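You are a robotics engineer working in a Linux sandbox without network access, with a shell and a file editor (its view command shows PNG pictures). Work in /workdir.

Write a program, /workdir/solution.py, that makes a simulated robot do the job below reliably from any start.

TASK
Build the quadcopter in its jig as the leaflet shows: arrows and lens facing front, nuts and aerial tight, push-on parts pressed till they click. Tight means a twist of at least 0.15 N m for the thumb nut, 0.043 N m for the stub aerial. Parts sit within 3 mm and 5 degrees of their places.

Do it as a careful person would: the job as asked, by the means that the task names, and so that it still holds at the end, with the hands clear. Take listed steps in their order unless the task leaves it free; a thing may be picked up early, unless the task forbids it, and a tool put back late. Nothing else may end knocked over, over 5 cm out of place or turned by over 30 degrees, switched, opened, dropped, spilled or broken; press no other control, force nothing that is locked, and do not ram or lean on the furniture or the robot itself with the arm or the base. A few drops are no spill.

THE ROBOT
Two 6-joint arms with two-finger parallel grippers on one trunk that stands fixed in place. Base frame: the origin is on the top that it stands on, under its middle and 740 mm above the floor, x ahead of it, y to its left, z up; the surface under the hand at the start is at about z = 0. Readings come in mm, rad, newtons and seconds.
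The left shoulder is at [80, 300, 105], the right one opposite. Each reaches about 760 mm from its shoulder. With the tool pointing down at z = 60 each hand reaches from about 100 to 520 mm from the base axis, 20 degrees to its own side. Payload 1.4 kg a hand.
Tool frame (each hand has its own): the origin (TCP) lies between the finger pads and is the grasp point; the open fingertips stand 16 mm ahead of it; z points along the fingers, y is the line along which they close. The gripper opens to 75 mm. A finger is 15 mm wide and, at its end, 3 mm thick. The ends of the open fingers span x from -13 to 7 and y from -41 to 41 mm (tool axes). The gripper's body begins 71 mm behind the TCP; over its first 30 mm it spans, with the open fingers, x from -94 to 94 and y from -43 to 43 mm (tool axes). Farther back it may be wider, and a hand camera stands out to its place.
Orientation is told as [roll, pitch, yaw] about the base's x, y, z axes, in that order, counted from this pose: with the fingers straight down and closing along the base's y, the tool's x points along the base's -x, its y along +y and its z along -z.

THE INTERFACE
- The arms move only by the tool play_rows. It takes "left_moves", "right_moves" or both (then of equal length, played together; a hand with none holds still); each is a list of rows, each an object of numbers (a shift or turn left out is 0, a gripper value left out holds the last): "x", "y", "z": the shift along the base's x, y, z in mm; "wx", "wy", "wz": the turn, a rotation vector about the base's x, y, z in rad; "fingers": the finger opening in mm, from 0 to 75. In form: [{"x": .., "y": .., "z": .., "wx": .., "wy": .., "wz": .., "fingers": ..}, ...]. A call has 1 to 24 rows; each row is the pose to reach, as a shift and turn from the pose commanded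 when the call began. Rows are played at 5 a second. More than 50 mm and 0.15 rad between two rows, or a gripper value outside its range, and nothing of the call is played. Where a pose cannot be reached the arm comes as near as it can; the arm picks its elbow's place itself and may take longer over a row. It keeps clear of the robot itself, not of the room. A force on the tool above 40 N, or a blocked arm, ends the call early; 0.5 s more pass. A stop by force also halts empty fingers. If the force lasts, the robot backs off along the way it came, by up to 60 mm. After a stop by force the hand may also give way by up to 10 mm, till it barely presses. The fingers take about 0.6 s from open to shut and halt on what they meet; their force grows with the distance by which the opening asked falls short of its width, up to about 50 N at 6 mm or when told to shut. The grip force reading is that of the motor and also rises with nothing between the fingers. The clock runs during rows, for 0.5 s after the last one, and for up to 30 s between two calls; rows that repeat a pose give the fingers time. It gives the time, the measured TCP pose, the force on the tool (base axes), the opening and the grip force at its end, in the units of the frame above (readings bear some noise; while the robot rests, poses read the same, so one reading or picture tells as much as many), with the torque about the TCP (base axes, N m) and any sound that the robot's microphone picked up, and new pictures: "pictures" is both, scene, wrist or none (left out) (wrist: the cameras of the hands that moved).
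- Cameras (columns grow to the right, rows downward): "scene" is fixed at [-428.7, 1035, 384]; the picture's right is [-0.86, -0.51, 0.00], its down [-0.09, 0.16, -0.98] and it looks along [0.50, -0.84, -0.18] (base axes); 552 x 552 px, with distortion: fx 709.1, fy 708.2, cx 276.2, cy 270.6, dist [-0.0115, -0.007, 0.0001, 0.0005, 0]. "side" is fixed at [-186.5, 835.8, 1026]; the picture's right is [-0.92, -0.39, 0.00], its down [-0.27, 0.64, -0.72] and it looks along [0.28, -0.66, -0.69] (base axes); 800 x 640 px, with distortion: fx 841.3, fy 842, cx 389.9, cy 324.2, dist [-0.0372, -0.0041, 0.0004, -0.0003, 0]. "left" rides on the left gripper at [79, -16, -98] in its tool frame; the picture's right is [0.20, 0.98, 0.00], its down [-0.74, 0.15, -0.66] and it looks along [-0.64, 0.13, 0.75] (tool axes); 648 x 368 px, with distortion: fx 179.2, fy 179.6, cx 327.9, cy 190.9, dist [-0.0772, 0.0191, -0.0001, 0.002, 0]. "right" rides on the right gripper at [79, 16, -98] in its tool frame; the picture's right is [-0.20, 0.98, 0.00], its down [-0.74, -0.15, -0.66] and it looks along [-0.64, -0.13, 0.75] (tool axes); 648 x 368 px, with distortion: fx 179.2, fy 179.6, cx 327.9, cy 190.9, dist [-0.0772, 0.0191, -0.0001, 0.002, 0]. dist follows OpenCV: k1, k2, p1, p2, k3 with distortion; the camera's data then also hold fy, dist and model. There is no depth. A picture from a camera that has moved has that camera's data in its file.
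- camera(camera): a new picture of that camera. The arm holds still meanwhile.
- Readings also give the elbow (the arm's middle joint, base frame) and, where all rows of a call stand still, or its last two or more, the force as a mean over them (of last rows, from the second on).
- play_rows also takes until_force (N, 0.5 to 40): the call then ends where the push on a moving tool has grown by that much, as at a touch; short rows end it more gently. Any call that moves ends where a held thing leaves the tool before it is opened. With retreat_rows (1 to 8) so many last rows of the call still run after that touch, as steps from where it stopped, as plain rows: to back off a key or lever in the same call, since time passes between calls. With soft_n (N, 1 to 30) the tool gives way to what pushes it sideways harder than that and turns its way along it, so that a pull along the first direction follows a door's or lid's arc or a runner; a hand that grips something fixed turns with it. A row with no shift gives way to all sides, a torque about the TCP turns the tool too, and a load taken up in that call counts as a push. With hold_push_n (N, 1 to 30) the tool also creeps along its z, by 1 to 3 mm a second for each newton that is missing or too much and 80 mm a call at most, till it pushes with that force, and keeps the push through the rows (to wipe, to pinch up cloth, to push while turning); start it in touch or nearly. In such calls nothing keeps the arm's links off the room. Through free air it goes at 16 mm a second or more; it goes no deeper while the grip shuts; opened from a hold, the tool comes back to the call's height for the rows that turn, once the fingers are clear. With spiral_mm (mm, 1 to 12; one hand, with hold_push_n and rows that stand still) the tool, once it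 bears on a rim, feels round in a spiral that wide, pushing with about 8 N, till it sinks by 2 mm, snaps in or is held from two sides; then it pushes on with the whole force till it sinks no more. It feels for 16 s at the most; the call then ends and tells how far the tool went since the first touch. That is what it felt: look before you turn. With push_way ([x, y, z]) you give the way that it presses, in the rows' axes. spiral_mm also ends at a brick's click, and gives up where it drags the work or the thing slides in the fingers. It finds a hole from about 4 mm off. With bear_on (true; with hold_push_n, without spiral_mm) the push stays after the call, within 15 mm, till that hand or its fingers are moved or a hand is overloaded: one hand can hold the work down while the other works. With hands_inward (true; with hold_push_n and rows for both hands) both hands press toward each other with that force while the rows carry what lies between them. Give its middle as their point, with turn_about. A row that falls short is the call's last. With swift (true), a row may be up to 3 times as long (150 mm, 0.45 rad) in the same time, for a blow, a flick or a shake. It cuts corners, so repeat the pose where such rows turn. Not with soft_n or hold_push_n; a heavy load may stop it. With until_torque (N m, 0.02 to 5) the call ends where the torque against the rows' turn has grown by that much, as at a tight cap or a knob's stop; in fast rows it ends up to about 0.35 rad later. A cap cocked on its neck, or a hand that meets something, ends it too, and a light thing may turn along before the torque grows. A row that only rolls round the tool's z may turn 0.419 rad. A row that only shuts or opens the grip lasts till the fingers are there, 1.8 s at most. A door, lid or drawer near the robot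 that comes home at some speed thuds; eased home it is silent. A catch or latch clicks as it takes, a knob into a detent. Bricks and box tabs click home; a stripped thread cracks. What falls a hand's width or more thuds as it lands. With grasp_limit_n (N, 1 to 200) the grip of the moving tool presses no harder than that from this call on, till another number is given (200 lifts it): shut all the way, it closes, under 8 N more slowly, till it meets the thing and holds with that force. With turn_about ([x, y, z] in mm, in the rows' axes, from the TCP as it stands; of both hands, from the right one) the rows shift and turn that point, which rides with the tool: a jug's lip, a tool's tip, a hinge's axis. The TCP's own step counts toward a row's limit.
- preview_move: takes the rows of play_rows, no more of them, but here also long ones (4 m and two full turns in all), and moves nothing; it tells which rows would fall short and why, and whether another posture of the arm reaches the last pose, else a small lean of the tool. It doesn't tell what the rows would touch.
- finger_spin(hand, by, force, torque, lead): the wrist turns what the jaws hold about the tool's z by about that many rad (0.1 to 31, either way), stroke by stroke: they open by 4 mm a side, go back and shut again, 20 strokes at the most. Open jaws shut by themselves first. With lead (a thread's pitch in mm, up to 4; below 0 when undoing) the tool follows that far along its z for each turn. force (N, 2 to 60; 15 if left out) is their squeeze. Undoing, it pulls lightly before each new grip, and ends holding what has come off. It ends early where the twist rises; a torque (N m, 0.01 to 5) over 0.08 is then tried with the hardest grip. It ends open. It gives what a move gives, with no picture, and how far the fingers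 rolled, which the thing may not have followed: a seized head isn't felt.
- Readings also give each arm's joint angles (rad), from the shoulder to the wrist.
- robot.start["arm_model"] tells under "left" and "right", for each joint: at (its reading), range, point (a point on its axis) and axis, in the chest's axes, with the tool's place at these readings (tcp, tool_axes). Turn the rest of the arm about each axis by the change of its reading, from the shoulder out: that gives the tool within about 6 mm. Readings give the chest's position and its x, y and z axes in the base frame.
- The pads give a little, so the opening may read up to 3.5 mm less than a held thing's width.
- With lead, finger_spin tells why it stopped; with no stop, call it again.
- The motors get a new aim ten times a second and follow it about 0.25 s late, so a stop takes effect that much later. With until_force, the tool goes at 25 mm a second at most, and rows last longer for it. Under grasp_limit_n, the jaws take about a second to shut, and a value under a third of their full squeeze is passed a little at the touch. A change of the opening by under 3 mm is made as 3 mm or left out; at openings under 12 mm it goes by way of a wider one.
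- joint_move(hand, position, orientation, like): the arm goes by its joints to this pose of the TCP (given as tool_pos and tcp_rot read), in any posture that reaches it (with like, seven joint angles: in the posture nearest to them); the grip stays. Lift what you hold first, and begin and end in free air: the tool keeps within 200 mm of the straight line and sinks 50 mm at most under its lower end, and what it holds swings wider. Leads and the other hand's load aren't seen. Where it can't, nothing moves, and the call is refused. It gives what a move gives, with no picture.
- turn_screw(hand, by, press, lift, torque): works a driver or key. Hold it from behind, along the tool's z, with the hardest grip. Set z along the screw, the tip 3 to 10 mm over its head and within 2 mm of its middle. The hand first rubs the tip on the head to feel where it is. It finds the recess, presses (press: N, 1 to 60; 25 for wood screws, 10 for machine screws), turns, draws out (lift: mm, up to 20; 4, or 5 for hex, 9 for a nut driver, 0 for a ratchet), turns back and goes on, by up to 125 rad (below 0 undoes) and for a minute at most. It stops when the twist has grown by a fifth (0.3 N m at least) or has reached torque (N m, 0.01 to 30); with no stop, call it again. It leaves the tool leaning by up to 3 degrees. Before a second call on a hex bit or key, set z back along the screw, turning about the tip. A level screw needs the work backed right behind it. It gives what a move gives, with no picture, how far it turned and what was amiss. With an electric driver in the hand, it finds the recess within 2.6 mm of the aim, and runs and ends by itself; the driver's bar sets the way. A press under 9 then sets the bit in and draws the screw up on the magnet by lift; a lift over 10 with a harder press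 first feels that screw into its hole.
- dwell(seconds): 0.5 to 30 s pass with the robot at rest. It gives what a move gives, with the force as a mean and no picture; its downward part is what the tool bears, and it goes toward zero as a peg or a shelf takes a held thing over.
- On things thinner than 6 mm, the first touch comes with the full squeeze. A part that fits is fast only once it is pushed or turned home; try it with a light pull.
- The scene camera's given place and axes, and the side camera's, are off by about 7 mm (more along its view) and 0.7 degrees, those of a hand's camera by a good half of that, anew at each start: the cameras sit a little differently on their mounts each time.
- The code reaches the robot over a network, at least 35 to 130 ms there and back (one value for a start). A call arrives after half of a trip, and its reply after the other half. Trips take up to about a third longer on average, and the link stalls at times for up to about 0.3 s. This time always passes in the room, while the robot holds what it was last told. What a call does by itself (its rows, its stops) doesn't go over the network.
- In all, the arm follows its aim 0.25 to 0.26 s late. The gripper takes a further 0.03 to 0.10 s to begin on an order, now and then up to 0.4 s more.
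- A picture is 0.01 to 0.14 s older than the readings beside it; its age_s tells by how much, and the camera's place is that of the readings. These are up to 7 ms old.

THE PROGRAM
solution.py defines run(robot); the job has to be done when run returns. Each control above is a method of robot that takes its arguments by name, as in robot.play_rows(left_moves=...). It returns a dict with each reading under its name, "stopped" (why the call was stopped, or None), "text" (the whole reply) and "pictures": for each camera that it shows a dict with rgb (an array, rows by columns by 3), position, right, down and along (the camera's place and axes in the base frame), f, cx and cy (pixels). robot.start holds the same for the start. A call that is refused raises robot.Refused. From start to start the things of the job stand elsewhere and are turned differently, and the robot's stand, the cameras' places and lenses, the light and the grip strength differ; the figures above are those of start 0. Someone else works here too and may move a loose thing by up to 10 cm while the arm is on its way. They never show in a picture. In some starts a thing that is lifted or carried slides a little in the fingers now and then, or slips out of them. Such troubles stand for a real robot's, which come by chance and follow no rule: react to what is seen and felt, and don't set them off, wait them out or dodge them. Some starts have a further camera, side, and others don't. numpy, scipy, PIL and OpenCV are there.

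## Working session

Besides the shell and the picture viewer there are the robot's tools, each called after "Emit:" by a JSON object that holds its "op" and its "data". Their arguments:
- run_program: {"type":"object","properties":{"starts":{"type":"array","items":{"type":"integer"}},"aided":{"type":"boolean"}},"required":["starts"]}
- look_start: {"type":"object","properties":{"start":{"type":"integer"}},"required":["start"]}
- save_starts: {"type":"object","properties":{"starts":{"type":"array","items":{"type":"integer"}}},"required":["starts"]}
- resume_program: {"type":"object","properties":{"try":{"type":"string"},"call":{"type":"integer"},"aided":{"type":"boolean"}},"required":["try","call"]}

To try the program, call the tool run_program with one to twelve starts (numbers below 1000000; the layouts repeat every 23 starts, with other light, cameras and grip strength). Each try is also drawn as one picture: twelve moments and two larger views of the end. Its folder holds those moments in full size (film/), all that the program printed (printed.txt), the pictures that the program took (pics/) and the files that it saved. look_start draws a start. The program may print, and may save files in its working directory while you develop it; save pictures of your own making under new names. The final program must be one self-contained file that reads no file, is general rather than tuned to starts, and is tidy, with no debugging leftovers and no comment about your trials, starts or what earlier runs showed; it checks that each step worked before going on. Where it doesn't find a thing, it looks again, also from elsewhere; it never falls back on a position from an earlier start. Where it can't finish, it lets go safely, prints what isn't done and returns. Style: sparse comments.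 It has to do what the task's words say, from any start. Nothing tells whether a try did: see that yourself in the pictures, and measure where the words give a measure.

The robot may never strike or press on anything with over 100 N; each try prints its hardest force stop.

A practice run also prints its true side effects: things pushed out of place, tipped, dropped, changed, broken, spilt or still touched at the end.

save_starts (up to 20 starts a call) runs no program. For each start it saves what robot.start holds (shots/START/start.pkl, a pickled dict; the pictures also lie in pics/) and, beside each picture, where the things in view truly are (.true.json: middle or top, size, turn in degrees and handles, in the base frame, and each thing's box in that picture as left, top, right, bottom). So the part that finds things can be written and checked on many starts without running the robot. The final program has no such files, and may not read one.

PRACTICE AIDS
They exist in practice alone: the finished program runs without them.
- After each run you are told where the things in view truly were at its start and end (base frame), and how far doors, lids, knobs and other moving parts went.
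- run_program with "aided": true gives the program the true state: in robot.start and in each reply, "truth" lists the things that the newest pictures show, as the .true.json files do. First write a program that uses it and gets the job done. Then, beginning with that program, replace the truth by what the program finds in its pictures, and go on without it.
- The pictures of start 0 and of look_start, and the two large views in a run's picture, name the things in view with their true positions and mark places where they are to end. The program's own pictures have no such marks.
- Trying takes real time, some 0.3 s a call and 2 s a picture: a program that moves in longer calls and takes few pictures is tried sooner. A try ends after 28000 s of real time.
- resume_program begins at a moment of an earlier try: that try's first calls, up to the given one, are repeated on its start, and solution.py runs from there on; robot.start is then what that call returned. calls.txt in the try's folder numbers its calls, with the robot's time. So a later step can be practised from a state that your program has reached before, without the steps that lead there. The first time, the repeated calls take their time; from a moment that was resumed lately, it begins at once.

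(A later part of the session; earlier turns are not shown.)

```bash
cd /workdir; cat src/a_geom.py src/b_vision.py src/c_models.py
```

```text
"""Builds the quadcopter in its jig, guided by shape models fitted to the hand cameras' pictures."""
import collections
import contextlib
import copy
import functools
import itertools

import cv2
import numpy as np
from scipy.spatial import ConvexHull
from scipy.spatial.transform import Rotation

PI = np.pi
DEG = PI / 180
UP = np.array([0., 0., 1.])
DOWN = np.diag([-1., 1., -1.])


# ---------------------------------------------------------------- poses

def rot(v):
    return cv2.Rodrigues(np.array(v, float))[0]


def rotvec(R):
    w = np.array([R[2, 1] - R[1, 2], R[0, 2] - R[2, 0], R[1, 0] - R[0, 1]]) / 2
    angle = np.arctan2(np.sqrt(w @ w), (np.trace(R[:3, :3]) - 1) / 2)
    return w / np.sinc(angle / PI) if angle < 3 else Rotation.from_matrix(R[:3, :3]).as_rotvec()


def rx(a):
    return rot([a, 0, 0])


def ry(a):
    return rot([0, a, 0])


def rz(a):
    return rot([0, 0, a])


def pose(p=(0, 0, 0), R=None):
    T = np.eye(4)
    T[:3, 3] = p
    if R is not None:
        T[:3, :3] = R
    return T


def inv(T):
    return pose(-T[:3, 3] @ T[:3, :3], T[:3, :3].T)


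def apply(T, points):
    return np.asarray(points, float) @ T[:3, :3].T + T[:3, 3]


def nudged(T, step):
    """T shifted by step[:3] and turned about its own origin by step[3:], both in the outer axes."""
    return pose(T[:3, 3] + step[:3], rot(step[3:]) @ T[:3, :3])


def gap_between(A, B):
    """The step that takes B to A."""
    return np.r_[A[:3, 3] - B[:3, 3], rotvec(A[:3, :3] @ B[:3, :3].T)]


def shifted(T, shift):
    return pose(T[:3, 3] + shift, T[:3, :3])


def heading(T):
    return np.arctan2(T[1, 0], T[0, 0])


def wrap(a, period=2 * PI):
    return (a + period / 2) % period - period / 2


def norm(v):
    return np.linalg.norm(v, axis=-1)


def unit(v):
    return v / np.maximum(norm(v), 1e-9)[..., None]


# ---------------------------------------------------------------- shape models

class Solid:
    """A convex piece of a model. Its colour is that of an upward face when the table looks like TABLE."""

    def __init__(self, points, colour, trust=1.0):
        self.points = np.array(points, float)
        self.colour, self.trust = np.array(colour, float), trust

    def moved(self, T):
        return Solid(apply(T, self.points), self.colour, self.trust)


def box(x, y, z, colour, trust=1.0):
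    return Solid(list(itertools.product(x, y, z)), colour, trust)


def slab(outline, z, colour, trust=1.0):
    return Solid([(x, y, h) for x, y in outline for h in z], colour, trust)


def lathe(profile, colour, at=(0, 0), trust=1.0, sides=None):
    """A convex body of revolution; profile lists (radius, height)."""
    widest = max(r for r, _ in profile)
    n = sides or (12 if widest < 4.2 else 20 if widest < 9.2 else 32)
    a = np.arange(n) * 2 * PI / n
    grow = 1 if sides else 1 + (PI / n) ** 2 / 3
    return Solid([(at[0] + r * grow * c, at[1] + r * grow * s, z) for r, z in profile
                  for c, s in zip(np.cos(a), np.sin(a))], colour, trust)


def rod(r, z, colour, at=(0, 0), trust=1.0):
    return lathe([(r, z[0]), (r, z[1])], colour, at, trust)


def spot(r, z, colour, at=(0, 0), trust=1.0):
    return rod(r, (z - 0.06, z + 0.06), colour, at, trust)


def skin(solids, spacing):
    """Points over the surfaces of convex solids."""
    points = []
    for s in solids:
        for tri in s.points[ConvexHull(s.points).simplices]:
            n = int(norm(tri - tri[[1, 2, 0]]).max() / spacing * 2) + 1
            points += [np.array([(i, j, n - i - j) for i in range(n + 1) for j in range(n + 1 - i)]) / n @ tri]
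    points = np.vstack(points)
    corners = np.vstack([s.points for s in solids if len(s.points) < 12] + [points[:1]])
    return np.vstack([corners, points[np.unique((points / spacing).round(), axis=0, return_index=True)[1]]])


class Model:
    """Solids, with sample points along their edges."""

    def __init__(self, solids, spacing=2.0):
        self.solids = solids
        self.corners = np.vstack([s.points for s in solids])
        self.planes, samples, base = [], [], 0
        for k, s in enumerate(solids):
            hull = ConvexHull(s.points)
            eq = hull.equations
            self.planes.append(eq[np.unique(eq.round(5), axis=0, return_index=True)[1]])
            for f, (tri, around) in enumerate(zip(hull.simplices, hull.neighbors)):
                for c, g in enumerate(around):
                    i, j = tri[c - 1], tri[c - 2]
                    length = norm(s.points[i] - s.points[j])
                    if g < f or eq[f, :3] @ eq[g, :3] > 0.9999 or length < 0.5 or not s.trust:
                        continue
                    n = max(1, round(length / spacing))
                    samples += [(k, base + i, base + j, (m + 0.5) / n, length / n, *eq[f, :3], *eq[g, :3])
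                                for m in range(n)]
            base += len(s.points)
        samples = np.array(samples).reshape(-1, 11)
        self.owner, self.first, self.second = samples[:, :3].astype(int).T
        self.share, self.length = samples[:, 3], samples[:, 4]
        self.face_a, self.face_b = samples[:, 5:8], samples[:, 8:]
        along = self.corners[self.second] - self.corners[self.first]
        self.points = self.corners[self.first] + along * self.share[:, None]
        self.along = unit(along)
        self.sharp = (self.face_a * self.face_b).sum(1) < 0.6
        self.centres = np.array([(s.points.min(0) + s.points.max(0)) / 2 for s in solids])
        self.radii = np.array([norm(s.points - c).max() for s, c in zip(solids, self.centres)])
        self.colours = np.array([s.colour for s in solids])
        self.trust = np.array([s.trust for s in solids])

    def cast(self, eye, rays, depth):
        """For rays that meet the model nearer than depth (which is updated): the solid and its normal."""
        solid, normal = np.full(len(rays), -1), np.zeros((len(rays), 3))
        to = self.centres - eye
        near = (to ** 2).sum(1)[:, None] - np.maximum(to @ rays.T, 0) ** 2 < self.radii[:, None] ** 2
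        for k in np.flatnonzero(near.any(1)):
            idx, eq = np.flatnonzero(near[k]), self.planes[k]
            slope = rays[idx] @ eq[:, :3].T + 1e-12
            t = -(eq[:, :3] @ eye + eq[:, 3]) / slope
            entry = np.where(slope < 0, t, -np.inf)
            face, t_in = entry.argmax(1), entry.max(1)
            hit = (t_in > 0) & (t_in < np.where(slope > 0, t, np.inf).min(1)) & (t_in < depth[idx])
            idx = idx[hit]
            depth[idx], solid[idx], normal[idx] = t_in[hit], k, eq[face[hit], :3]
        return solid, normal


class Body:
    """A model at a pose. spread is None for a known pose, else the prior's 6 x 6 covariance."""

    def __init__(self, model, T, spread=None, tracked=True):
        self.model, self.T, self.spread, self.tracked = model, T, spread, tracked
        self.support = 0.0


def spread_of(shift, turn, R=np.eye(3)):
    """Covariance from standard deviations (mm, degrees) along the axes R."""
    S = np.zeros((6, 6))
    S[:3, :3] = R @ np.diag(np.ones(3) * np.square(shift)) @ R.T
    S[3:, 3:] = R @ np.diag(np.ones(3) * np.square(np.multiply(turn, DEG))) @ R.T
    return S


# ---------------------------------------------------------------- pictures

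TABLE, NEXT_BENCH = np.array([135., 143., 160.]), np.array([172., 160., 140.])
UNSHADE = np.eye(3) - 0.65 * np.outer(unit(TABLE), unit(TABLE))
Layers = collections.namedtuple('Layers', 'image tones bare burnt')


def tones(rgb):
    """Brightness and two colour ratios, on a logarithmic scale."""
    log = np.log(np.maximum(rgb, 0) + 12)
    return np.stack([log.mean(-1), log[..., 0] - log[..., 1], log[..., 2] - log[..., 1]], -1)


class Exposure:
    """A picture, with the gains by colour and by place that give the table its usual colour."""

    def __init__(self, raw, gain=1.0, light=np.ones((2, 2))):
        self.raw, self.gain, self.light = raw, np.float32(gain), np.float32(light)


@functools.lru_cache(4)
def develop(exposure):
    image = exposure.raw * exposure.gain / cv2.resize(exposure.light, exposure.raw.shape[1::-1])[..., None]
    tone = tones(cv2.GaussianBlur(image, (0, 0), 0.7))
    d = tone - np.float32(tones(TABLE))
    unlike = (d[..., 0] / np.where(d[..., 0] > 0, 0.14, 0.2)) ** 2 + (norm(d[..., 1:]) / 0.04) ** 2
    return Layers(image, tone, np.float32(np.exp(-0.5 * unlike)), np.uint8(exposure.raw.min(-1) > 235))


class View:
    """A picture with its camera's pose T.

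    riders are the models that move with the camera. brink is the table's left edge: its normal and distance.
    """

    brink = (0, 1, np.inf)

    def __init__(self, picture, T):
        self.T, self.spread, self.riders = T, None, []
        self.focal = np.array([picture['f'], picture.get('fy', picture['f'])])
        self.centre = np.array([picture['cx'], picture['cy']])
        self.dist = np.array(picture.get('dist', np.zeros(5)), float)
        self.exposure = Exposure(np.array(picture['rgb'], np.uint8))
        self.size = np.array(self.exposure.raw.shape[1::-1])

    def layers(self):
        return develop(self.exposure)

    def pixels(self, local):
        z = np.maximum(local[..., 2], 1e-3)
        x, y = np.clip(local[..., 0] / z, -4, 4), np.clip(local[..., 1] / z, -4, 4)
        k1, k2, p1, p2, k3 = self.dist
        r2 = x * x + y * y
        g = 1 + r2 * (k1 + r2 * (k2 + r2 * k3))
        return np.stack([x * g + 2 * p1 * x * y + p2 * (r2 + 2 * x * x),
                         y * g + 2 * p2 * x * y + p1 * (r2 + 2 * y * y)], -1) * self.focal + self.centre

    def project(self, points):
        return self.pixels((points - self.T[:3, 3]) @ self.T[:3, :3])

    def rays(self, uv):
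        K = np.array([[self.focal[0], 0, self.centre[0]], [0, self.focal[1], self.centre[1]], [0, 0, 1]])
        flat = cv2.undistortPointsIter(np.array(uv, float).reshape(-1, 1, 2), K, self.dist, None, None,
                                       (cv2.TERM_CRITERIA_COUNT, 20, 0)).reshape(-1, 2)
        return unit(np.c_[flat, np.ones(len(flat))]) @ self.T[:3, :3].T

    def on_plane(self, uv, z):
        rays = self.rays(uv)
        return self.T[:3, 3] + rays * ((z - self.T[2, 3]) / np.minimum(rays[:, 2], -0.02))[:, None]

    def inside(self, uv, border=3):
        return ((uv > border) & (uv < self.size - 1 - border)).all(-1)

    def sample(self, uv, layer='image'):
        image = getattr(self.layers(), layer)
        flat = np.asarray(uv, np.float32).reshape(-1, 2)
        grid = np.zeros((len(flat) // 512 + 1, 512, 2), np.float32)
        grid.reshape(-1, 2)[:len(flat)] = flat
        got = cv2.remap(image, grid, None, cv2.INTER_LINEAR, borderMode=cv2.BORDER_REPLICATE)
        return got.reshape(-1, *image.shape[2:])[:len(flat)].reshape(*uv.shape[:-1], *image.shape[2:])

    def with_riders(self, bodies):
        return bodies + [Body(m, self.T @ T, tracked=False) for m, T in self.riders]

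    def trace(self, bodies, rays):
        """Per ray: the body and solid that it meets (-1: none), the distance and the expected colour."""
        depth = np.full(len(rays), 1e5)
        which, solid = np.full(len(rays), -1), np.full(len(rays), -1)
        ground = self.T[:2, 3] - rays[:, :2] * self.T[2, 3] / np.minimum(rays[:, 2:], -0.02)
        colour = np.where((ground @ self.brink[:2] > self.brink[2])[:, None], NEXT_BENCH, TABLE)
        for b, body in enumerate(bodies):
            R = body.T[:3, :3]
            s, normal = body.model.cast((self.T[:3, 3] - body.T[:3, 3]) @ R, rays @ R, depth)
            hit = s >= 0
            which[hit], solid[hit] = b, s[hit]
            shade = 0.58 + 0.42 * np.maximum(normal[hit] @ R[2], -0.3)
            colour[hit] = body.model.colours[s[hit]] * shade[:, None]
        return which, solid, depth, colour


class Edges:
    """The edge points of the tracked bodies that a view should show."""

    def __init__(self, view, bodies):
        eye, found = view.T[:3, 3], []
        for b, body in enumerate(bodies):
            if not body.tracked:
                continue
            m = body.model
            to_eye = (eye - body.T[:3, 3]) @ body.T[:3, :3] - m.points
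            a, c = (to_eye * m.face_a).sum(1) > 0, (to_eye * m.face_b).sum(1) > 0
            idx = np.flatnonzero((a != c) | (a & m.sharp))
            found.append(np.c_[np.full(len(idx), b), idx, m.owner[idx], m.points[idx], apply(body.T, m.points[idx]),
                               m.along[idx] @ body.T[:3, :3].T, m.length[idx], m.trust[m.owner[idx]]])
        rows = np.vstack(found)
        rows = rows[view.inside(view.project(rows[:, 6:9]), 4)]
        body, index, owner = rows[:, :3].astype(int).T
        world, along = rows[:, 6:9], rows[:, 9:12]
        uv = view.project(world)
        tangent = (view.project(world + 0.1 * along) - uv) * 10
        normal = unit(tangent) @ np.array([[0., 1.], [-1., 0.]])
        distance = norm(world - eye)
        side = unit(np.cross(world - eye, along))
        side *= np.sign(((view.project(world + 0.1 * side) - uv) * normal).sum(1))[:, None]
        side *= 0.7 * distance[:, None] / view.focal[0]
        rays = unit(np.vstack([world - side, world + side]) - eye)
        which, solid, depth, colour = (a.reshape(2, len(uv), *a.shape[1:])
                                       for a in view.trace(view.with_riders(bodies), rays))
        own = (which == body) & (solid == owner)
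        covered = ~own & (depth < distance - 2.5)
        change = colour[1] - colour[0]
        keep = own.any(0) & ~covered.any(0) & (norm(change) > 22)
        self.body, self.index, self.local = body[keep], index[keep], rows[keep, 3:6]
        self.uv, self.normal, self.change = uv[keep], normal[keep], change[keep]
        self.sides, self.behind = colour[:, keep], which[:, keep]
        self.weight = (np.minimum(norm(tangent) * rows[:, 12], 4) / 3 * rows[:, 13])[keep]

    def response(self, view, uv):
        """How much the picture looks like each edge at the given pixels (n, k, 2): 0 to about 1."""
        n = self.normal[:, None]
        t = n @ np.array([[0., -0.6], [0.6, 0.]])
        before = (view.sample(uv - n + t) + view.sample(uv - n - t)) / 2
        after = (view.sample(uv + n + t) + view.sample(uv + n - t)) / 2
        step, change = (after - before) @ UNSHADE, self.change @ UNSHADE
        rise = (step * unit(change)[:, None]).sum(-1)
        match = np.maximum(rise, 0) / (norm(step) + 1)
        return rise, match ** 2 * np.tanh(np.maximum(rise, 0) / (0.3 * norm(change)[:, None] + 2.5))

    def search(self, view, reach):
        """Finds each edge along its normal, within reach pixels."""
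        offsets = np.arange(-reach - 0.5, reach + 0.6, 0.5)
        rise, score = self.response(view, self.uv[:, None] + offsets[:, None] * self.normal[:, None])
        peak = (rise[:, 1:-1] >= rise[:, :-2]) & (rise[:, 1:-1] > rise[:, 2:])
        k = (score[:, 1:-1] * peak * np.exp(-0.7 * (offsets[1:-1] / reach) ** 2)).argmax(1)
        n = np.arange(len(k))
        lo, mid, hi = rise[n, k], rise[n, k + 1], rise[n, k + 2]
        self.offset = offsets[k + 1] + 0.25 * np.clip((hi - lo) / np.maximum(2 * mid - lo - hi, 1e-3), -1, 1)
        self.score = score[n, k + 1] * peak[n, k]
        self.seen = self.uv + self.offset[:, None] * self.normal

    def best_shift(self, view, reach, mask=None):
        """The shift of the whole outline in the picture that suits it best."""
        mask = np.ones(len(self.uv), bool) if mask is None else mask
        steps = np.arange(-reach, reach + 0.1, 1.0 if reach < 9 else 1.5)
        shifts = np.array(list(itertools.product(steps, steps)))
        some = self.subset(np.flatnonzero(mask)[::max(1, mask.sum() // 350)])
        total = some.weight @ some.response(view, some.uv[:, None] + shifts)[1] / max(some.weight.sum(), 1e-6)
        k = (total * np.exp(-0.15 * (norm(shifts) / reach) ** 2)).argmax()
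        return shifts[k], total[k]

    def subset(self, idx):
        part = object.__new__(Edges)
        part.uv, part.normal, part.change, part.weight = (self.uv[idx], self.normal[idx], self.change[idx],
                                                          self.weight[idx])
        return part

    def residuals(self, view, bodies):
        """Edge distances in pixels, with the world points and the distances' slopes by them."""
        Ts = np.array([b.T for b in bodies])[self.body]
        world = np.einsum('nij,nj->ni', Ts[:, :3, :3], self.local) + Ts[:, :3, 3]
        uv = view.project(world[:, None] + np.vstack([np.zeros(3), 0.05 * np.eye(3)]))
        slope = ((uv[:, 1:] - uv[:, :1]) * self.normal[:, None]).sum(-1) / 0.05
        return ((self.seen - uv[:, 0]) * self.normal).sum(1), world, slope


EDGE_NOISE = 1.0


def fit(views, bodies, reaches=(5, 3, 2), coarse=0):
    """Moves the views and bodies that have a spread until the models' edges lie on the pictures' edges.

    Leaves in each body the share of its outline that was found (support) and its length in pixels (extent),
    and in each free item its covariance (doubt).
    """
    free = [item for item in views + bodies if item.spread is not None]
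    slot = {id(item): slice(6 * k, 6 * k + 6) for k, item in enumerate(free)}
    priors = [(item.T, np.linalg.inv(item.spread)) for item in free]
    H = np.eye(6 * len(free))
    for stage, reach in enumerate(((0,) if coarse else ()) + tuple(reaches)):
        edges = [Edges(view, bodies) for view in views]
        for view, e in zip(views, edges):
            if not reach:
                e.seen, e.score = e.uv.copy(), np.ones(len(e.uv))
                for b in np.unique(e.body):
                    if view.spread is not None or bodies[b].spread is not None:
                        e.seen[e.body == b] += e.best_shift(view, coarse, e.body == b)[0]
            elif len(e.uv):
                e.search(view, reach)
            else:
                e.seen, e.score = e.uv, np.zeros(0)
        for it in range(4 if free else 0):
            H, g = np.zeros((6 * len(free),) * 2), np.zeros(6 * len(free))
            for item, (T0, info) in zip(free, priors):
                s = slot[id(item)]
                H[s, s] += info
                g[s] += info @ gap_between(T0, item.T)
            for view, e in zip(views, edges):
                r, world, slope = e.residuals(view, bodies)
                J = np.zeros((len(r), len(g)))
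                if view.spread is not None:
                    J[:, slot[id(view)]] = -np.c_[slope, np.cross(world - view.T[:3, 3], slope)]
                for b, body in enumerate(bodies):
                    if body.spread is not None:
                        m = e.body == b
                        J[m, slot[id(body)]] = np.c_[slope[m], np.cross(world[m] - body.T[:3, 3], slope[m])]
                soft = max(reach * (0.6, 0.4, 0.3, 0.25)[it], 0.5) if reach else 30
                w = e.weight * e.score / (1 + (r / soft) ** 2) ** 2 / EDGE_NOISE ** 2
                if not reach:
                    w *= 0.1
                H += J.T @ (J * w[:, None])
                g += J.T @ (w * r)
            step = np.linalg.solve(H, g)
            for item in free:
                item.T = nudged(item.T, step[slot[id(item)]])
    doubt = np.linalg.inv(H)
    for item in free:
        item.doubt = doubt[slot[id(item)], slot[id(item)]]
    found, extent = np.zeros(len(bodies)), np.zeros(len(bodies))
    for view, e in zip(views, edges):
        e.miss = e.residuals(view, bodies)[0]
        np.add.at(found, e.body, e.weight * np.minimum(e.score * 1.5, 1) * np.exp(-0.5 * (e.miss / 0.8) ** 2))
        np.add.at(extent, e.body, e.weight)
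    for body, f, n in zip(bodies, found, extent):
        body.support, body.extent = f / max(n, 1e-6), 3 * n
    return edges



# ---------------------------------------------------------------- the things, in mm, as they sit in the finished quadcopter

GREY, BLACK, STEEL, WHITE = (178, 175, 170), (62, 62, 64), (190, 190, 190), (205, 205, 208)
MOSS, BRASS, HOLE, COAL = (68, 84, 74), (170, 135, 60), (25, 25, 28), (52, 52, 56)
RED, SAGE, COPPER, GREEN = (175, 52, 47), (85, 105, 97), (120, 75, 45), (55, 97, 70)
BLUE, YELLOW, SLATE = (48, 76, 135), (205, 155, 58), (88, 91, 99)
TEAL, ORANGE = (46, 135, 153), (215, 95, 42)
DECK, STUD, MAST, STUD_TO_MOTOR = 30.0, 33.9, 59.8, 65.05
CORNERS = [(1, 1), (1, -1), (-1, -1), (-1, 1)]


def rounded(x, y, z, r, colour):
    cuts = [(0, r, r), (r, 0, r), (r, r, 0), (0.42 * r,) * 3, (0.3 * r, 0.3 * r, r), (0.3 * r, r, 0.3 * r),
            (r, 0.3 * r, 0.3 * r)]
    return Solid([p for a, b, c in cuts for p in itertools.product((a - x, x - a), (b - y, y - b), (c, z - c))], colour)


def rim(x, y, wall, z, colour):
    inner = (x[0] + wall, x[1] - wall)
    return [box((x[0], inner[0]), (-y, y), z, colour), box((inner[1], x[1]), (-y, y), z, colour),
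            box(inner, (-y, wall - y), z, colour), box(inner, (y - wall, y), z, colour)]


def arrow(base, tip, width, z):
    return slab([(base, -width), (base, width), (tip, 0)], (z, z + 0.2), WHITE)


def plate_solids():
    z = (DECK - 3, DECK)
    solids = [box((-43.5, 43.5), (-43.5, 43.5), z, BLACK), arrow(6.9, -9.5, 7.7, DECK),
              box((-77.3, -43.5), (-15.7, 15.7), z, BLACK), box((43.5, 89.2), (-32.2, 32.2), z, BLACK),
              box((-11.75, 11.75), (-69.4, -43.5), z, BLACK), box((-11.75, 11.75), (43.5, 69.4), z, BLACK),
              rod(4.6, (DECK, 36.4), BRASS, (0, -MAST)), rod(2.7, (36.4, 42.2), BRASS, (0, -MAST)),
              rod(2.9, (DECK, 40), STEEL, (0, MAST))]
    solids += rim((-76.1, -49.3), 14.38, 3, (DECK, 35.2), YELLOW) + rim((50.5, 87.15), 31.57, 2.9, (DECK, 37.9), MOSS)
    for a, b in CORNERS:
        solids += [rod(2.25, (DECK, 50.8), STEEL, (STUD * a, STUD * b)), rod(1.46, (DECK, 34.7), STEEL, (20.9 * a, 20.9 * b))]
    return solids


def stand_solids():
    solids = [box((-97, 97), (-97, 97), (0, 8), GREY)]
    for a, b in CORNERS:
        solids += [rod(10.7, (8, DECK), GREY, (79.7 * a, 79.7 * b)), rod(10, (8, 12), HOLE, (STUD * a, STUD * b), 0.3),
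                   rod(5.4, (12, DECK - 3), HOLE, (STUD * a, STUD * b), 0.3)]
    return solids


def finger_solids(gap):
    solids = []
    for s in (-1, 1):
        tip = [(6.2, 0.2, 15.8), (6.2, 2.8, 15.8), (-5.8, 0.2, 15.8), (-5.8, 2.8, 15.8)]
        knee = [(6.3, 0.2, -11.4), (6.3, 7.6, -11.4), (-27, 0.2, -11.4), (-27, 3, -11.4)]
        root = [(6.1, 0.2, -44.7), (6.1, 21.6, -44.7), (-43, 0.2, -27), (-63, 0.2, -42), (-63, 15, -42)]
        solids += [Solid([(x, s * (gap / 2 + y), z) for x, y, z in piece], BLACK) for piece in (tip + knee, knee + root)]
        solids.append(box((-94, 9), (s * (gap / 2 + 0.2), s * (gap / 2 + 30)), (-70, -42.5), BLACK, 0))
    return solids + [box((-94, 12), (-50, 50), (-160, -62), BLACK, 0)]


@functools.lru_cache(64)
def gripper_model(gap):
    return Model(finger_solids(gap), 1.5)


def arm_solids():
    wires = [box((-50, -11), (y - 0.9, y + 0.9), (4.2, 5), colour, 0.2)
             for y, colour in ((1.9, (160, 135, 65)), (0, COAL), (-1.9, (140, 68, 58)))]
    return [box((-89.2, -8), (-8.1, 8.1), (0, 4.2), SAGE), rod(12.4, (0, 4.21), SAGE), rod(10, (4.2, 8.5), COPPER),
            lathe([(11.7, 8.5), (11.7, 18.6), (7.7, 20.8)], COAL), rod(1.66, (20.8, 27.8), STEEL),
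            spot(2.94, 4.2, HOLE, (-STUD_TO_MOTOR, 0)), spot(2.37, 4.2, HOLE, (-83.44, 0))] + wires


def board_solids():
    solids = [box((-43, 43), (-43, 43), (0, 2.5), GREEN), box((-13.5, 13.5), (-13.5, 13.5), (2.5, 13.2), (150, 150, 153)),
              arrow(-30.3, -41.9, 5.4, 2.5), box((32, 41), (-9.1, 9.1), (2.5, 4), YELLOW)]
    for s in (-1, 1):
        solids += [rod(1.66, (13.2, 18.8), BRASS, (0, 10 * s))] + [spot(3, 2.5, HOLE, (x, 34 * s)) for x in (-34, 34)]
        solids += [box((x - 3.07, x + 3.07), (29.4 * s, 37.4 * s), (2.5, 3), COAL) for x in (-12, 0, 12)]
    return solids


def controller_solids():
    return [box((-16, 16), (-16, 16), (0, 8.55), BLUE), arrow(-0.3, -12.2, 5.6, 8.55),
            box((6.1, 13.85), (-5.9, 5.9), (8.55, 9.4), COAL)] + [spot(2.2, 8.55, HOLE, (0, y)) for y in (-10, 10)]


def propeller_solids(colour, twist):
    a = np.arange(24) * PI / 12
    outline = np.c_[21.2 * np.cos(a), 7.55 * np.sin(a), 0 * a]
    blade = Solid(np.vstack([outline, 0.7 * outline[::2] + 0.8 * UP, 0.7 * outline[::2] - 0.8 * UP]), colour)
    return [lathe([(6, 0), (6, 13), (0.8, 17)], colour)] + [
        blade.moved(pose(R=rz(turn)) @ pose((22.7, 0, 4.6), rx(twist))) for turn in (0, PI)]


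class Kind:
    """A kind of part. fold counts the turns about z after which it looks the same; 0 is for round things."""

    def __init__(self, name, solids, key, fold=1, count=1, lies=False):
        self.name, self.model, self.key, self.fold, self.count = name, Model(solids, 1.5), key, fold, count
        hulls = [ConvexHull(s.points) for s in solids]
        self.middle = np.average(self.model.centres, 0, [h.volume for h in hulls])
        keyed = (self.model.colours == key).all(1)
        self.key_middle = self.model.centres[keyed].mean(0)
        self.key_area = sum(h.area / 4 for h, k in zip(hulls, keyed) if k)
        self.radius = norm(self.model.corners - self.middle).max()
        self.skin = skin(solids, 7)
        self.rests = self.stable_poses()
        self.usual = [k for k, T in enumerate(self.rests) if k == 0 or lies and abs(T[2, 2]) < 0.5]

    def stable_poses(self):
        """The ways it can lie on a table, upright first, with its middle over the origin."""
        hull, ups = ConvexHull(self.model.corners), [UP]
        heights = -hull.equations @ np.r_[self.middle, 1]
        for k in np.argsort(heights):
            up = -hull.equations[k, :3]
            if (hull.equations @ np.r_[self.middle - up * heights[k], 1]).max() < 1e-3:
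                up = up if self.fold else np.array([np.hypot(*up[:2]), 0, up[2]])
                twins = [up, up * [-1, -1, 1]] if self.fold == 2 else [up]
                if max(u @ t for u in ups for t in twins) < 0.87:
                    ups.append(up)
        poses = []
        for up in ups:
            R = rot(unit(np.cross(up, UP) + [0, 1e-7, 0]) * np.arccos(np.clip(up[2], -1, 1)))
            poses.append(pose([*(-R @ self.middle)[:2], -(self.model.corners @ R[2]).min()], R))
        return poses


PLATE, STAND = Model(plate_solids(), 1.5), Model(stand_solids(), 1.5)
JIG = Kind('jig', stand_solids() + plate_solids(), YELLOW)
ARM = Kind('motor arm', arm_solids(), COAL, count=4)
BOARD = Kind('power board', board_solids(), GREEN)
NUT = Kind('thumb nut', [rod(6.7, (0, 9.5), RED), rod(12.5, (9.5, 19), RED), spot(2.5, 19, HOLE), spot(2.5, 0.06, HOLE)],
           RED, 0, 4)
CONTROLLER = Kind('flight controller', controller_solids(), BLUE)
DOME = Kind('dome cover', [lathe([(27.5, 0), (27.5, 25.6), (24, 33.9), (14, 38.5), (4, 40)], YELLOW)], YELLOW, 0)
BATTERY = Kind('battery', [rounded(14.35, 28, 25.5, 2.5, SLATE), box((-14.6, 14.6), (-8.8, 8.8), (5, 25.7), YELLOW)],
               YELLOW, 2)
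NOSE = Kind('nose camera', [rounded(9.9, 10.95, 24, 1.5, WHITE),
                            rod(6.75, (9.9, 16.9), COAL).moved(pose((0, 0, 15.2), ry(-PI / 2)))], WHITE)
PUCK = Kind('positioning puck', [rod(8.65, (0, 12.2), COAL), rod(6.6, (12.2, 24), COAL),
                                 lathe([(12.1, 24), (12.9, 25), (12.9, 32), (10.9, 34)], WHITE)], WHITE, 0, lies=True)
AERIAL = Kind('stub aerial', [rod(7.14, (0, 9.2), BRASS), lathe([(6.92, 9.2), (6.12, 40.5), (4.3, 42)], COAL),
                              spot(3.1, 0.05, HOLE)], COAL, 0, lies=True)
TEAL_PROP = Kind('teal propeller', propeller_solids(TEAL, 0.3), TEAL, 2, 2)
ORANGE_PROP = Kind('orange propeller', propeller_solids(ORANGE, -0.3), ORANGE, 2, 2)
KINDS = [BOARD, DOME, BATTERY, TEAL_PROP, ORANGE_PROP, CONTROLLER, NUT, PUCK, NOSE, ARM, AERIAL]
```

```bash
cd /workdir; cat src/d_kin.py src/e_room.py
```

```text
# ---------------------------------------------------------------- the arms' geometry

SHOULDER = {'left': np.array([60., 300., 0.]), 'right': np.array([60., -300., 0.])}
JOINT_LOW = np.array([-2.58, -1.536, 0.035, -1.536, 0.035, -2.059])
JOINT_HIGH = np.array([2.58, 2.059, 3.054, 1.536, 3.107, 2.059])
JOINT_ZERO = np.array([0, 0, PI / 2, PI / 2, PI / 2, 0])
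JOINT_AT = np.array([(0, 0, 0), (20, 0, 105), (0, 0, 264), (245, 0, 60), (0, 0, -74), (0, 0, 0)], float)
JOINT_AXIS = np.array([(0, 0, 1), (0, 1, 0), (0, 1, 0), (0, 1, 0), (-1, 0, 0), (0, 0, -1)], float)
LINK_MASS = np.array([0, 1.47, 0.98, 0.47, 0.4, 0.75])
LINK_MIDDLE = np.array([(0, 0, 0), (0, 0, 130), (120, 0, 55), (45, 0, -55), (0, 0, -5), (-5, 0, -75)], float)
FLANGE = pose((-44, 0, -166.3), DOWN)
MOUNT = {'left': pose((78.4, -16.4, -98.1), rot([-0.5995, -0.4875, 1.3028])),
         'right': pose((78.4, 16.4, -98.1), rot([-0.5150, -0.6317, 1.6894]))}


def links(side, q):
    """The frames of the six links, for one or many sets of joint angles."""
    a = (np.asarray(q) - JOINT_ZERO)[..., None, None]
    K = np.cross(np.eye(3), JOINT_AXIS[:, None])
    frames = np.zeros(a.shape[:-2] + (4, 4))
    frames[..., :3, :3] = np.eye(3) + np.sin(a) * K + (1 - np.cos(a)) * (K @ K)
    frames[..., :3, 3], frames[..., 3, 3] = JOINT_AT, 1
    frames[..., 0, :3, 3] += SHOULDER[side]
    for k in range(1, 6):
        frames[..., k, :, :] = frames[..., k - 1, :, :] @ frames[..., k, :, :]
    return frames


def forward(side, q):
    return links(side, q)[..., -1, :, :] @ FLANGE


def joints(side, T):
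    """Joint angles for one or many tool poses; NaN where the arm is too short."""
    R = T[..., :3, :3]
    wrist = T[..., :3, 3] - 44 * R[..., 0] - 166.3 * R[..., 2] - SHOULDER[side]
    turn = np.arctan2(wrist[..., 1], wrist[..., 0])
    c, s = np.cos(turn)[..., None], np.sin(turn)[..., None]
    out, across, up = c * R[..., 0, :] + s * R[..., 1, :], c * R[..., 1, :] - s * R[..., 0, :], R[..., 2, :]
    pitch = np.arctan2(-out[..., 2], -up[..., 2])
    swing = np.arcsin(np.clip(across[..., 2], -1, 1))
    roll = np.arctan2(across[..., 0], across[..., 1])
    u = np.hypot(wrist[..., 0], wrist[..., 1]) + 74 * np.sin(pitch) - 20
    v = wrist[..., 2] + 74 * np.cos(pitch) - 105
    d, upper, fore = np.hypot(u, v), 264., np.hypot(245, 60)
    with np.errstate(invalid='ignore'):
        lift = np.arctan2(u, v) - np.arccos((upper ** 2 + d * d - fore ** 2) / (2 * upper * d))
        bend = PI - np.arccos((upper ** 2 + fore ** 2 - d * d) / (2 * upper * fore)) + np.arctan2(60, 245)
    return np.stack([turn, lift, bend, pitch + PI - lift - bend, PI / 2 - swing, roll], -1)


def slack(q):
    """How far (rad) joint angles are from a joint's end or from full stretch."""
    room = np.minimum(np.minimum(q - JOINT_LOW, JOINT_HIGH - q).min(-1), (q[..., 2] - 0.42) / 2)
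    return np.nan_to_num(room, nan=-1.0)


def joint_axes(frames):
    return (frames[..., :3, :3] @ JOINT_AXIS[..., None])[..., 0]


def gravity_torques(side, q):
    frames = links(side, q)
    middles = (frames[..., :3, :3] @ LINK_MIDDLE[..., None])[..., 0] + frames[..., :3, 3]
    beyond = np.triu(np.ones((6, 6))) * LINK_MASS
    lever = beyond @ middles - frames[..., :3, 3] * beyond.sum(1)[:, None]
    return (np.cross(lever, [0, 0, -9.81e-3]) * joint_axes(frames)).sum(-1)


# ---------------------------------------------------------------- calibration

SIDES = ('left', 'right')
OFFSET, FLEX, CAMERA, FOOT, PLAY, ERRORS = slice(0, 6), slice(6, 12), slice(12, 18), slice(18, 24), 24, 25
ERROR_SPREAD = np.r_[np.array([1.2, 1.2, 1.2, 2.5, 2.5, 2.5, 0.001, 0.03, 0.06, 0.1, 0.1, 0.001]) * DEG,
                     [3] * 3, [0.35 * DEG] * 3, 12, 12, 7, 0.4 * DEG, 0.6 * DEG, 0.01 * DEG, 0.05 * DEG]
ERROR_USUAL = np.r_[np.zeros(6), np.array([0, 0.04, 0.07, 0.2, 0, 0]) * DEG, np.zeros(12), 0.06 * DEG]


class Calibration:
    """Estimates each arm's errors together with the poses of the things that its camera has seen.

    lag is the way (-1 to 1) in which the first joint last took up its play.
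    """

    def __init__(self):
        self.usual = {side: ERROR_USUAL.copy() for side in SIDES}
        self.errors = {side: ERROR_USUAL.copy() for side in SIDES}
        self.prior = {side: np.diag(ERROR_SPREAD ** 2) for side in SIDES}
        self.doubt = {side: np.diag(ERROR_SPREAD ** 2) for side in SIDES}
        self.sightings = []

    def set_mount(self, side, step, covariance):
        self.usual[side][CAMERA] = self.errors[side][CAMERA] = step
        self.prior[side][CAMERA, CAMERA] = covariance

    def foot(self, side):
        return nudged(pose(SHOULDER[side]), self.errors[side][FOOT]) @ pose(-SHOULDER[side])

    def true_joints(self, side, q, lag=0):
        e = self.errors[side]
        return q + e[OFFSET] + e[FLEX] * gravity_torques(side, q) - np.multiply.outer(lag, np.eye(6)[0]) * e[PLAY]

    def frames(self, side, q, lag=0):
        return self.foot(side) @ links(side, self.true_joints(side, q, lag))

    def tool(self, side, q, lag=0):
        return self.frames(side, q, lag)[..., -1, :, :] @ FLANGE

    def readings(self, side, T, lag=0):
        """What the joints read when the tool truly is at T."""
        true = q = joints(side, inv(self.foot(side)) @ T)
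        for _ in range(2):
            q = q + true - self.true_joints(side, q, lag)
        return q

    def mount(self, side):
        return nudged(MOUNT[side], self.errors[side][CAMERA])

    def slopes(self, side, q, lag, points):
        """How points that ride on the camera shift and turn with each of the arm's errors: (n, 6, ERRORS)."""
        def turns(axes, about):
            return np.concatenate([np.cross(axes, points[:, None] - about), axes], -1)

        def shifts(axes):
            return np.concatenate([axes, 0 * axes], -1)

        frames = self.frames(side, q, lag)
        tool = frames[:, -1] @ FLANGE
        own, world = tool[:, :3, :3].transpose(0, 2, 1), np.tile(np.eye(3), (len(q), 1, 1))
        by_joint = turns(joint_axes(frames), frames[..., :3, 3])
        return np.concatenate([by_joint, by_joint * gravity_torques(side, q)[..., None], shifts(own),
                               turns(own, (tool @ self.mount(side))[:, None, :3, 3]), shifts(world),
                               turns(world, SHOULDER[side]), -by_joint[:, :1] * lag[:, None, None]], 1).transpose(0, 2, 1)

    def add(self, view, mark, seen_at, covariance):
        """mark is a body with an anchor, which is the prior mean and covariance of its pose."""
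        self.sightings.append((view.side, view.q, view.lag, mark, inv(view.T) @ seen_at, np.linalg.inv(covariance)))

    def solve(self, rounds=2):
        marks = list({id(s[3]): s[3] for s in self.sightings}.values())
        slot = {id(m): 2 * ERRORS + 6 * k + np.arange(6) for k, m in enumerate(marks)}
        slot.update({side: ERRORS * k + np.arange(ERRORS) for k, side in enumerate(SIDES)})
        n = 2 * ERRORS + 6 * len(marks)
        for _ in range(rounds):
            H, g = np.zeros((n, n)), np.zeros(n)
            priors = [(id(m), m.anchor[1], gap_between(m.anchor[0], m.T)) for m in marks]
            for key, covariance, miss in priors + [(s, self.prior[s], self.usual[s] - self.errors[s]) for s in SIDES]:
                info = np.linalg.inv(covariance)
                H[np.ix_(slot[key], slot[key])], g[slot[key]] = info, info @ miss
            self.misfit = []
            for side in {s[0] for s in self.sightings}:
                _, q, lag, things, relative, infos = zip(*[s for s in self.sightings if s[0] == side])
                q, lag = np.array(q), np.array(lag, float)
                seen = self.tool(side, q, lag) @ self.mount(side) @ np.array(relative)
                for mark, info, T, J in zip(things, infos, seen, self.slopes(side, q, lag, seen[:, :3, 3])):
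                    r, J = gap_between(mark.T, T), np.c_[J, -np.eye(6)]
                    self.misfit.append((side, mark, r, r @ info @ r))
                    W = J.T @ info / np.sqrt(1 + r @ info @ r / 12)
                    idx = np.r_[slot[side], slot[id(mark)]]
                    H[np.ix_(idx, idx)] += W @ J
                    g[idx] += W @ r
            step = np.linalg.solve(H, g)
            for side in SIDES:
                self.errors[side] = self.errors[side] + step[slot[side]]
            for m in marks:
                m.T = nudged(m.T, step[slot[id(m)]])


# ---------------------------------------------------------------- room to move

FINGER_TIP = skin(finger_solids(0)[3:4], 3)
FINGER_ROOT = skin(finger_solids(0)[4:6], 11)
HAND = {side: skin([box((-94, 12), (-45, 45), (-160, -64), BLACK),
                    box((-21, 21), (-21, 21), (-24, 2), BLACK).moved(MOUNT[side]),
                    box((12, 70), (-15, 15), (-135, -100), BLACK)], 13) for side in SIDES}
LINKS = [(2, skin([box((-45, 260), (-38, 38), (-40, 95), BLACK)], 40)),
         (3, skin([box((-40, 100), (-36, 36), (-108, 35), BLACK)], 25))]
BULK = [(1, (0, 0, 60), 50), (1, (0, 0, 160), 45), (2, (0, 0, 10), 60), (2, (90, 0, 60), 42), (2, (170, 0, 60), 42),
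        (3, (0, 0, 0), 50), (3, (55, 0, -70), 50), (5, (0, 0, -20), 50), (5, (0, 0, -100), 85),
        (5, (-120, 0, -60), 38), (5, (-44, 0, -150), 48)]

# The robot will not move a hand (balls: middle and radius) into its own parts (rounded boxes: middle, half size and
# radius). These are those of the trunk, the first link and the upper arm.
HAND_BALLS = [(-14, 0, -101, 30), (-53, 0, -100, 33), (-49, 0, -165, 31)]
FINGER_BALLS = [(-3, 0, 0, 13), (-65, 4, -62, 27), (-3, 15, -58, 16)]
OWN_PARTS = [[(59, 299, 18, 4, 75, 25, 36), (49, 300, 0, 2, 0, 70, 46), (-8, 0, 21, 0, 0, 41, 53), (-20, 0, 0, 0, 0, 400, 17)],
             [(14, 0, 93, 9, 1, 3, 40)], [(1, 0, 17, 2, 0, 14, 43), (0, 0, 134, 1, 8, 130, 33)]]


def finger_points(points, gap):
    one = points + [0, gap / 2, 0]
    return np.vstack([one, one * [1, -1, 1]])


def placed(T, points):
    """Points in many frames at once: (..., n, 3)."""
    return points @ np.swapaxes(T[..., :3, :3], -1, -2) + T[..., None, :3, 3]


def bulk(frames):
    """Middles of the balls that stand for an arm."""
    return np.stack([placed(frames[..., k, :, :], np.array([at], float))[..., 0, :] for k, at, _ in BULK], -2)


def apart(frames, other):
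    """The distance between two arms."""
    radii = np.array([r for *_, r in BULK])
    return (norm(bulk(frames)[..., None, :] - bulk(other)) - radii - radii[:, None]).min((-1, -2))


def off_itself(side, q, gap):
    """The distance between a hand and the robot's own parts, by the joints' readings."""
    balls = np.array(HAND_BALLS + [(85, MOUNT[side][1, 3], -110, 17)]
                     + [(x, s * (gap / 2 + y), z, r) for x, y, z, r in FINGER_BALLS for s in (1, -1)])
    frames = links(side, q)
    points = placed(frames[..., -1, :, :] @ FLANGE, balls[:, :3])
    local = [points] + [placed(np.linalg.inv(frames[..., k, :, :]), points) for k in (0, 1)]
    local[0][..., 1] = abs(points[..., 1])
    return np.min([(norm(np.maximum(abs(at - part[:3]) - part[3:6], 0)) - part[6] - balls[:, 3]).min(-1)
                   for at, parts in zip(local, OWN_PARTS) for part in parts], 0)


class Heights:
    """A map of how high things stand, in tenths of a millimetre and a cell to the millimetre."""

    ORIGIN, SHAPE = np.array([-200, -640]), (1400, 1050)

    def __init__(self, ground=0, solids=()):
        self.map = np.zeros(self.SHAPE, np.int16)
        self.map[:] = ground
        for points in solids:
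            cells = points[:, :2] - self.ORIGIN
            lo = np.maximum(cells.min(0).astype(int) - 1, 0)
            patch = self.map[lo[1]:int(cells[:, 1].max()) + 3, lo[0]:int(cells[:, 0].max()) + 3]
            if patch.size:
                outline = cv2.convexHull(np.round((cells - lo) * 8).astype(np.int32))
                mask = cv2.fillConvexPoly(np.zeros(patch.shape, np.uint8), outline, 1, shift=3)
                np.maximum(patch, mask * np.int16(10 * points[:, 2].max()), out=patch)
        self.wider = {0: self.map}

    @classmethod
    def cells(cls):
        return np.float32(np.ogrid[:cls.SHAPE[1]] + cls.ORIGIN[0]), np.float32(np.ogrid[:cls.SHAPE[0]] + cls.ORIGIN[1])[:, None]

    @classmethod
    def lookup(cls, values, points):
        i = np.clip((points[..., 1] - cls.ORIGIN[1] + 0.5).astype(int), 0, cls.SHAPE[0] - 1)
        j = np.clip((points[..., 0] - cls.ORIGIN[0] + 0.5).astype(int), 0, cls.SHAPE[1] - 1)
        return values[i, j]

    def above(self, points, margin):
        """The points' heights over whatever stands within margin of them."""
        if margin not in self.wider:
            grown = self.map
            for k in range(margin):
                grown = cv2.dilate(grown, cv2.getStructuringElement(cv2.MORPH_RECT if k % 2 else cv2.MORPH_CROSS, (3, 3)))
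            self.wider[margin] = grown
        return points[..., 2] - self.lookup(self.wider[margin], points) / 10

    def room(self, side, frames, gap, extra=0, load=None):
        """By how much an arm with these link frames clears everything; extra widens the margins."""
        if frames.ndim > 3 and len(frames) > 150:
            return np.concatenate([self.room(side, frames[k:k + 150], gap, extra, load) for k in range(0, len(frames), 150)])
        tool = frames[..., -1, :, :] @ FLANGE
        body = np.vstack([finger_points(FINGER_ROOT, gap), HAND[side]])
        tips = finger_points(FINGER_TIP, gap) if load is None else np.vstack([finger_points(FINGER_TIP, gap), load])
        room = np.minimum(self.above(placed(tool, tips[::3] if extra > 4 else tips), max(2 + extra, 1)).min(-1),
                          self.above(placed(tool, body), 6 + extra).min(-1) - 3)
        for k, points in LINKS:
            room = np.minimum(room, self.above(placed(frames[..., k, :, :], points), 6 + extra).min(-1) - 10)
        return room
```

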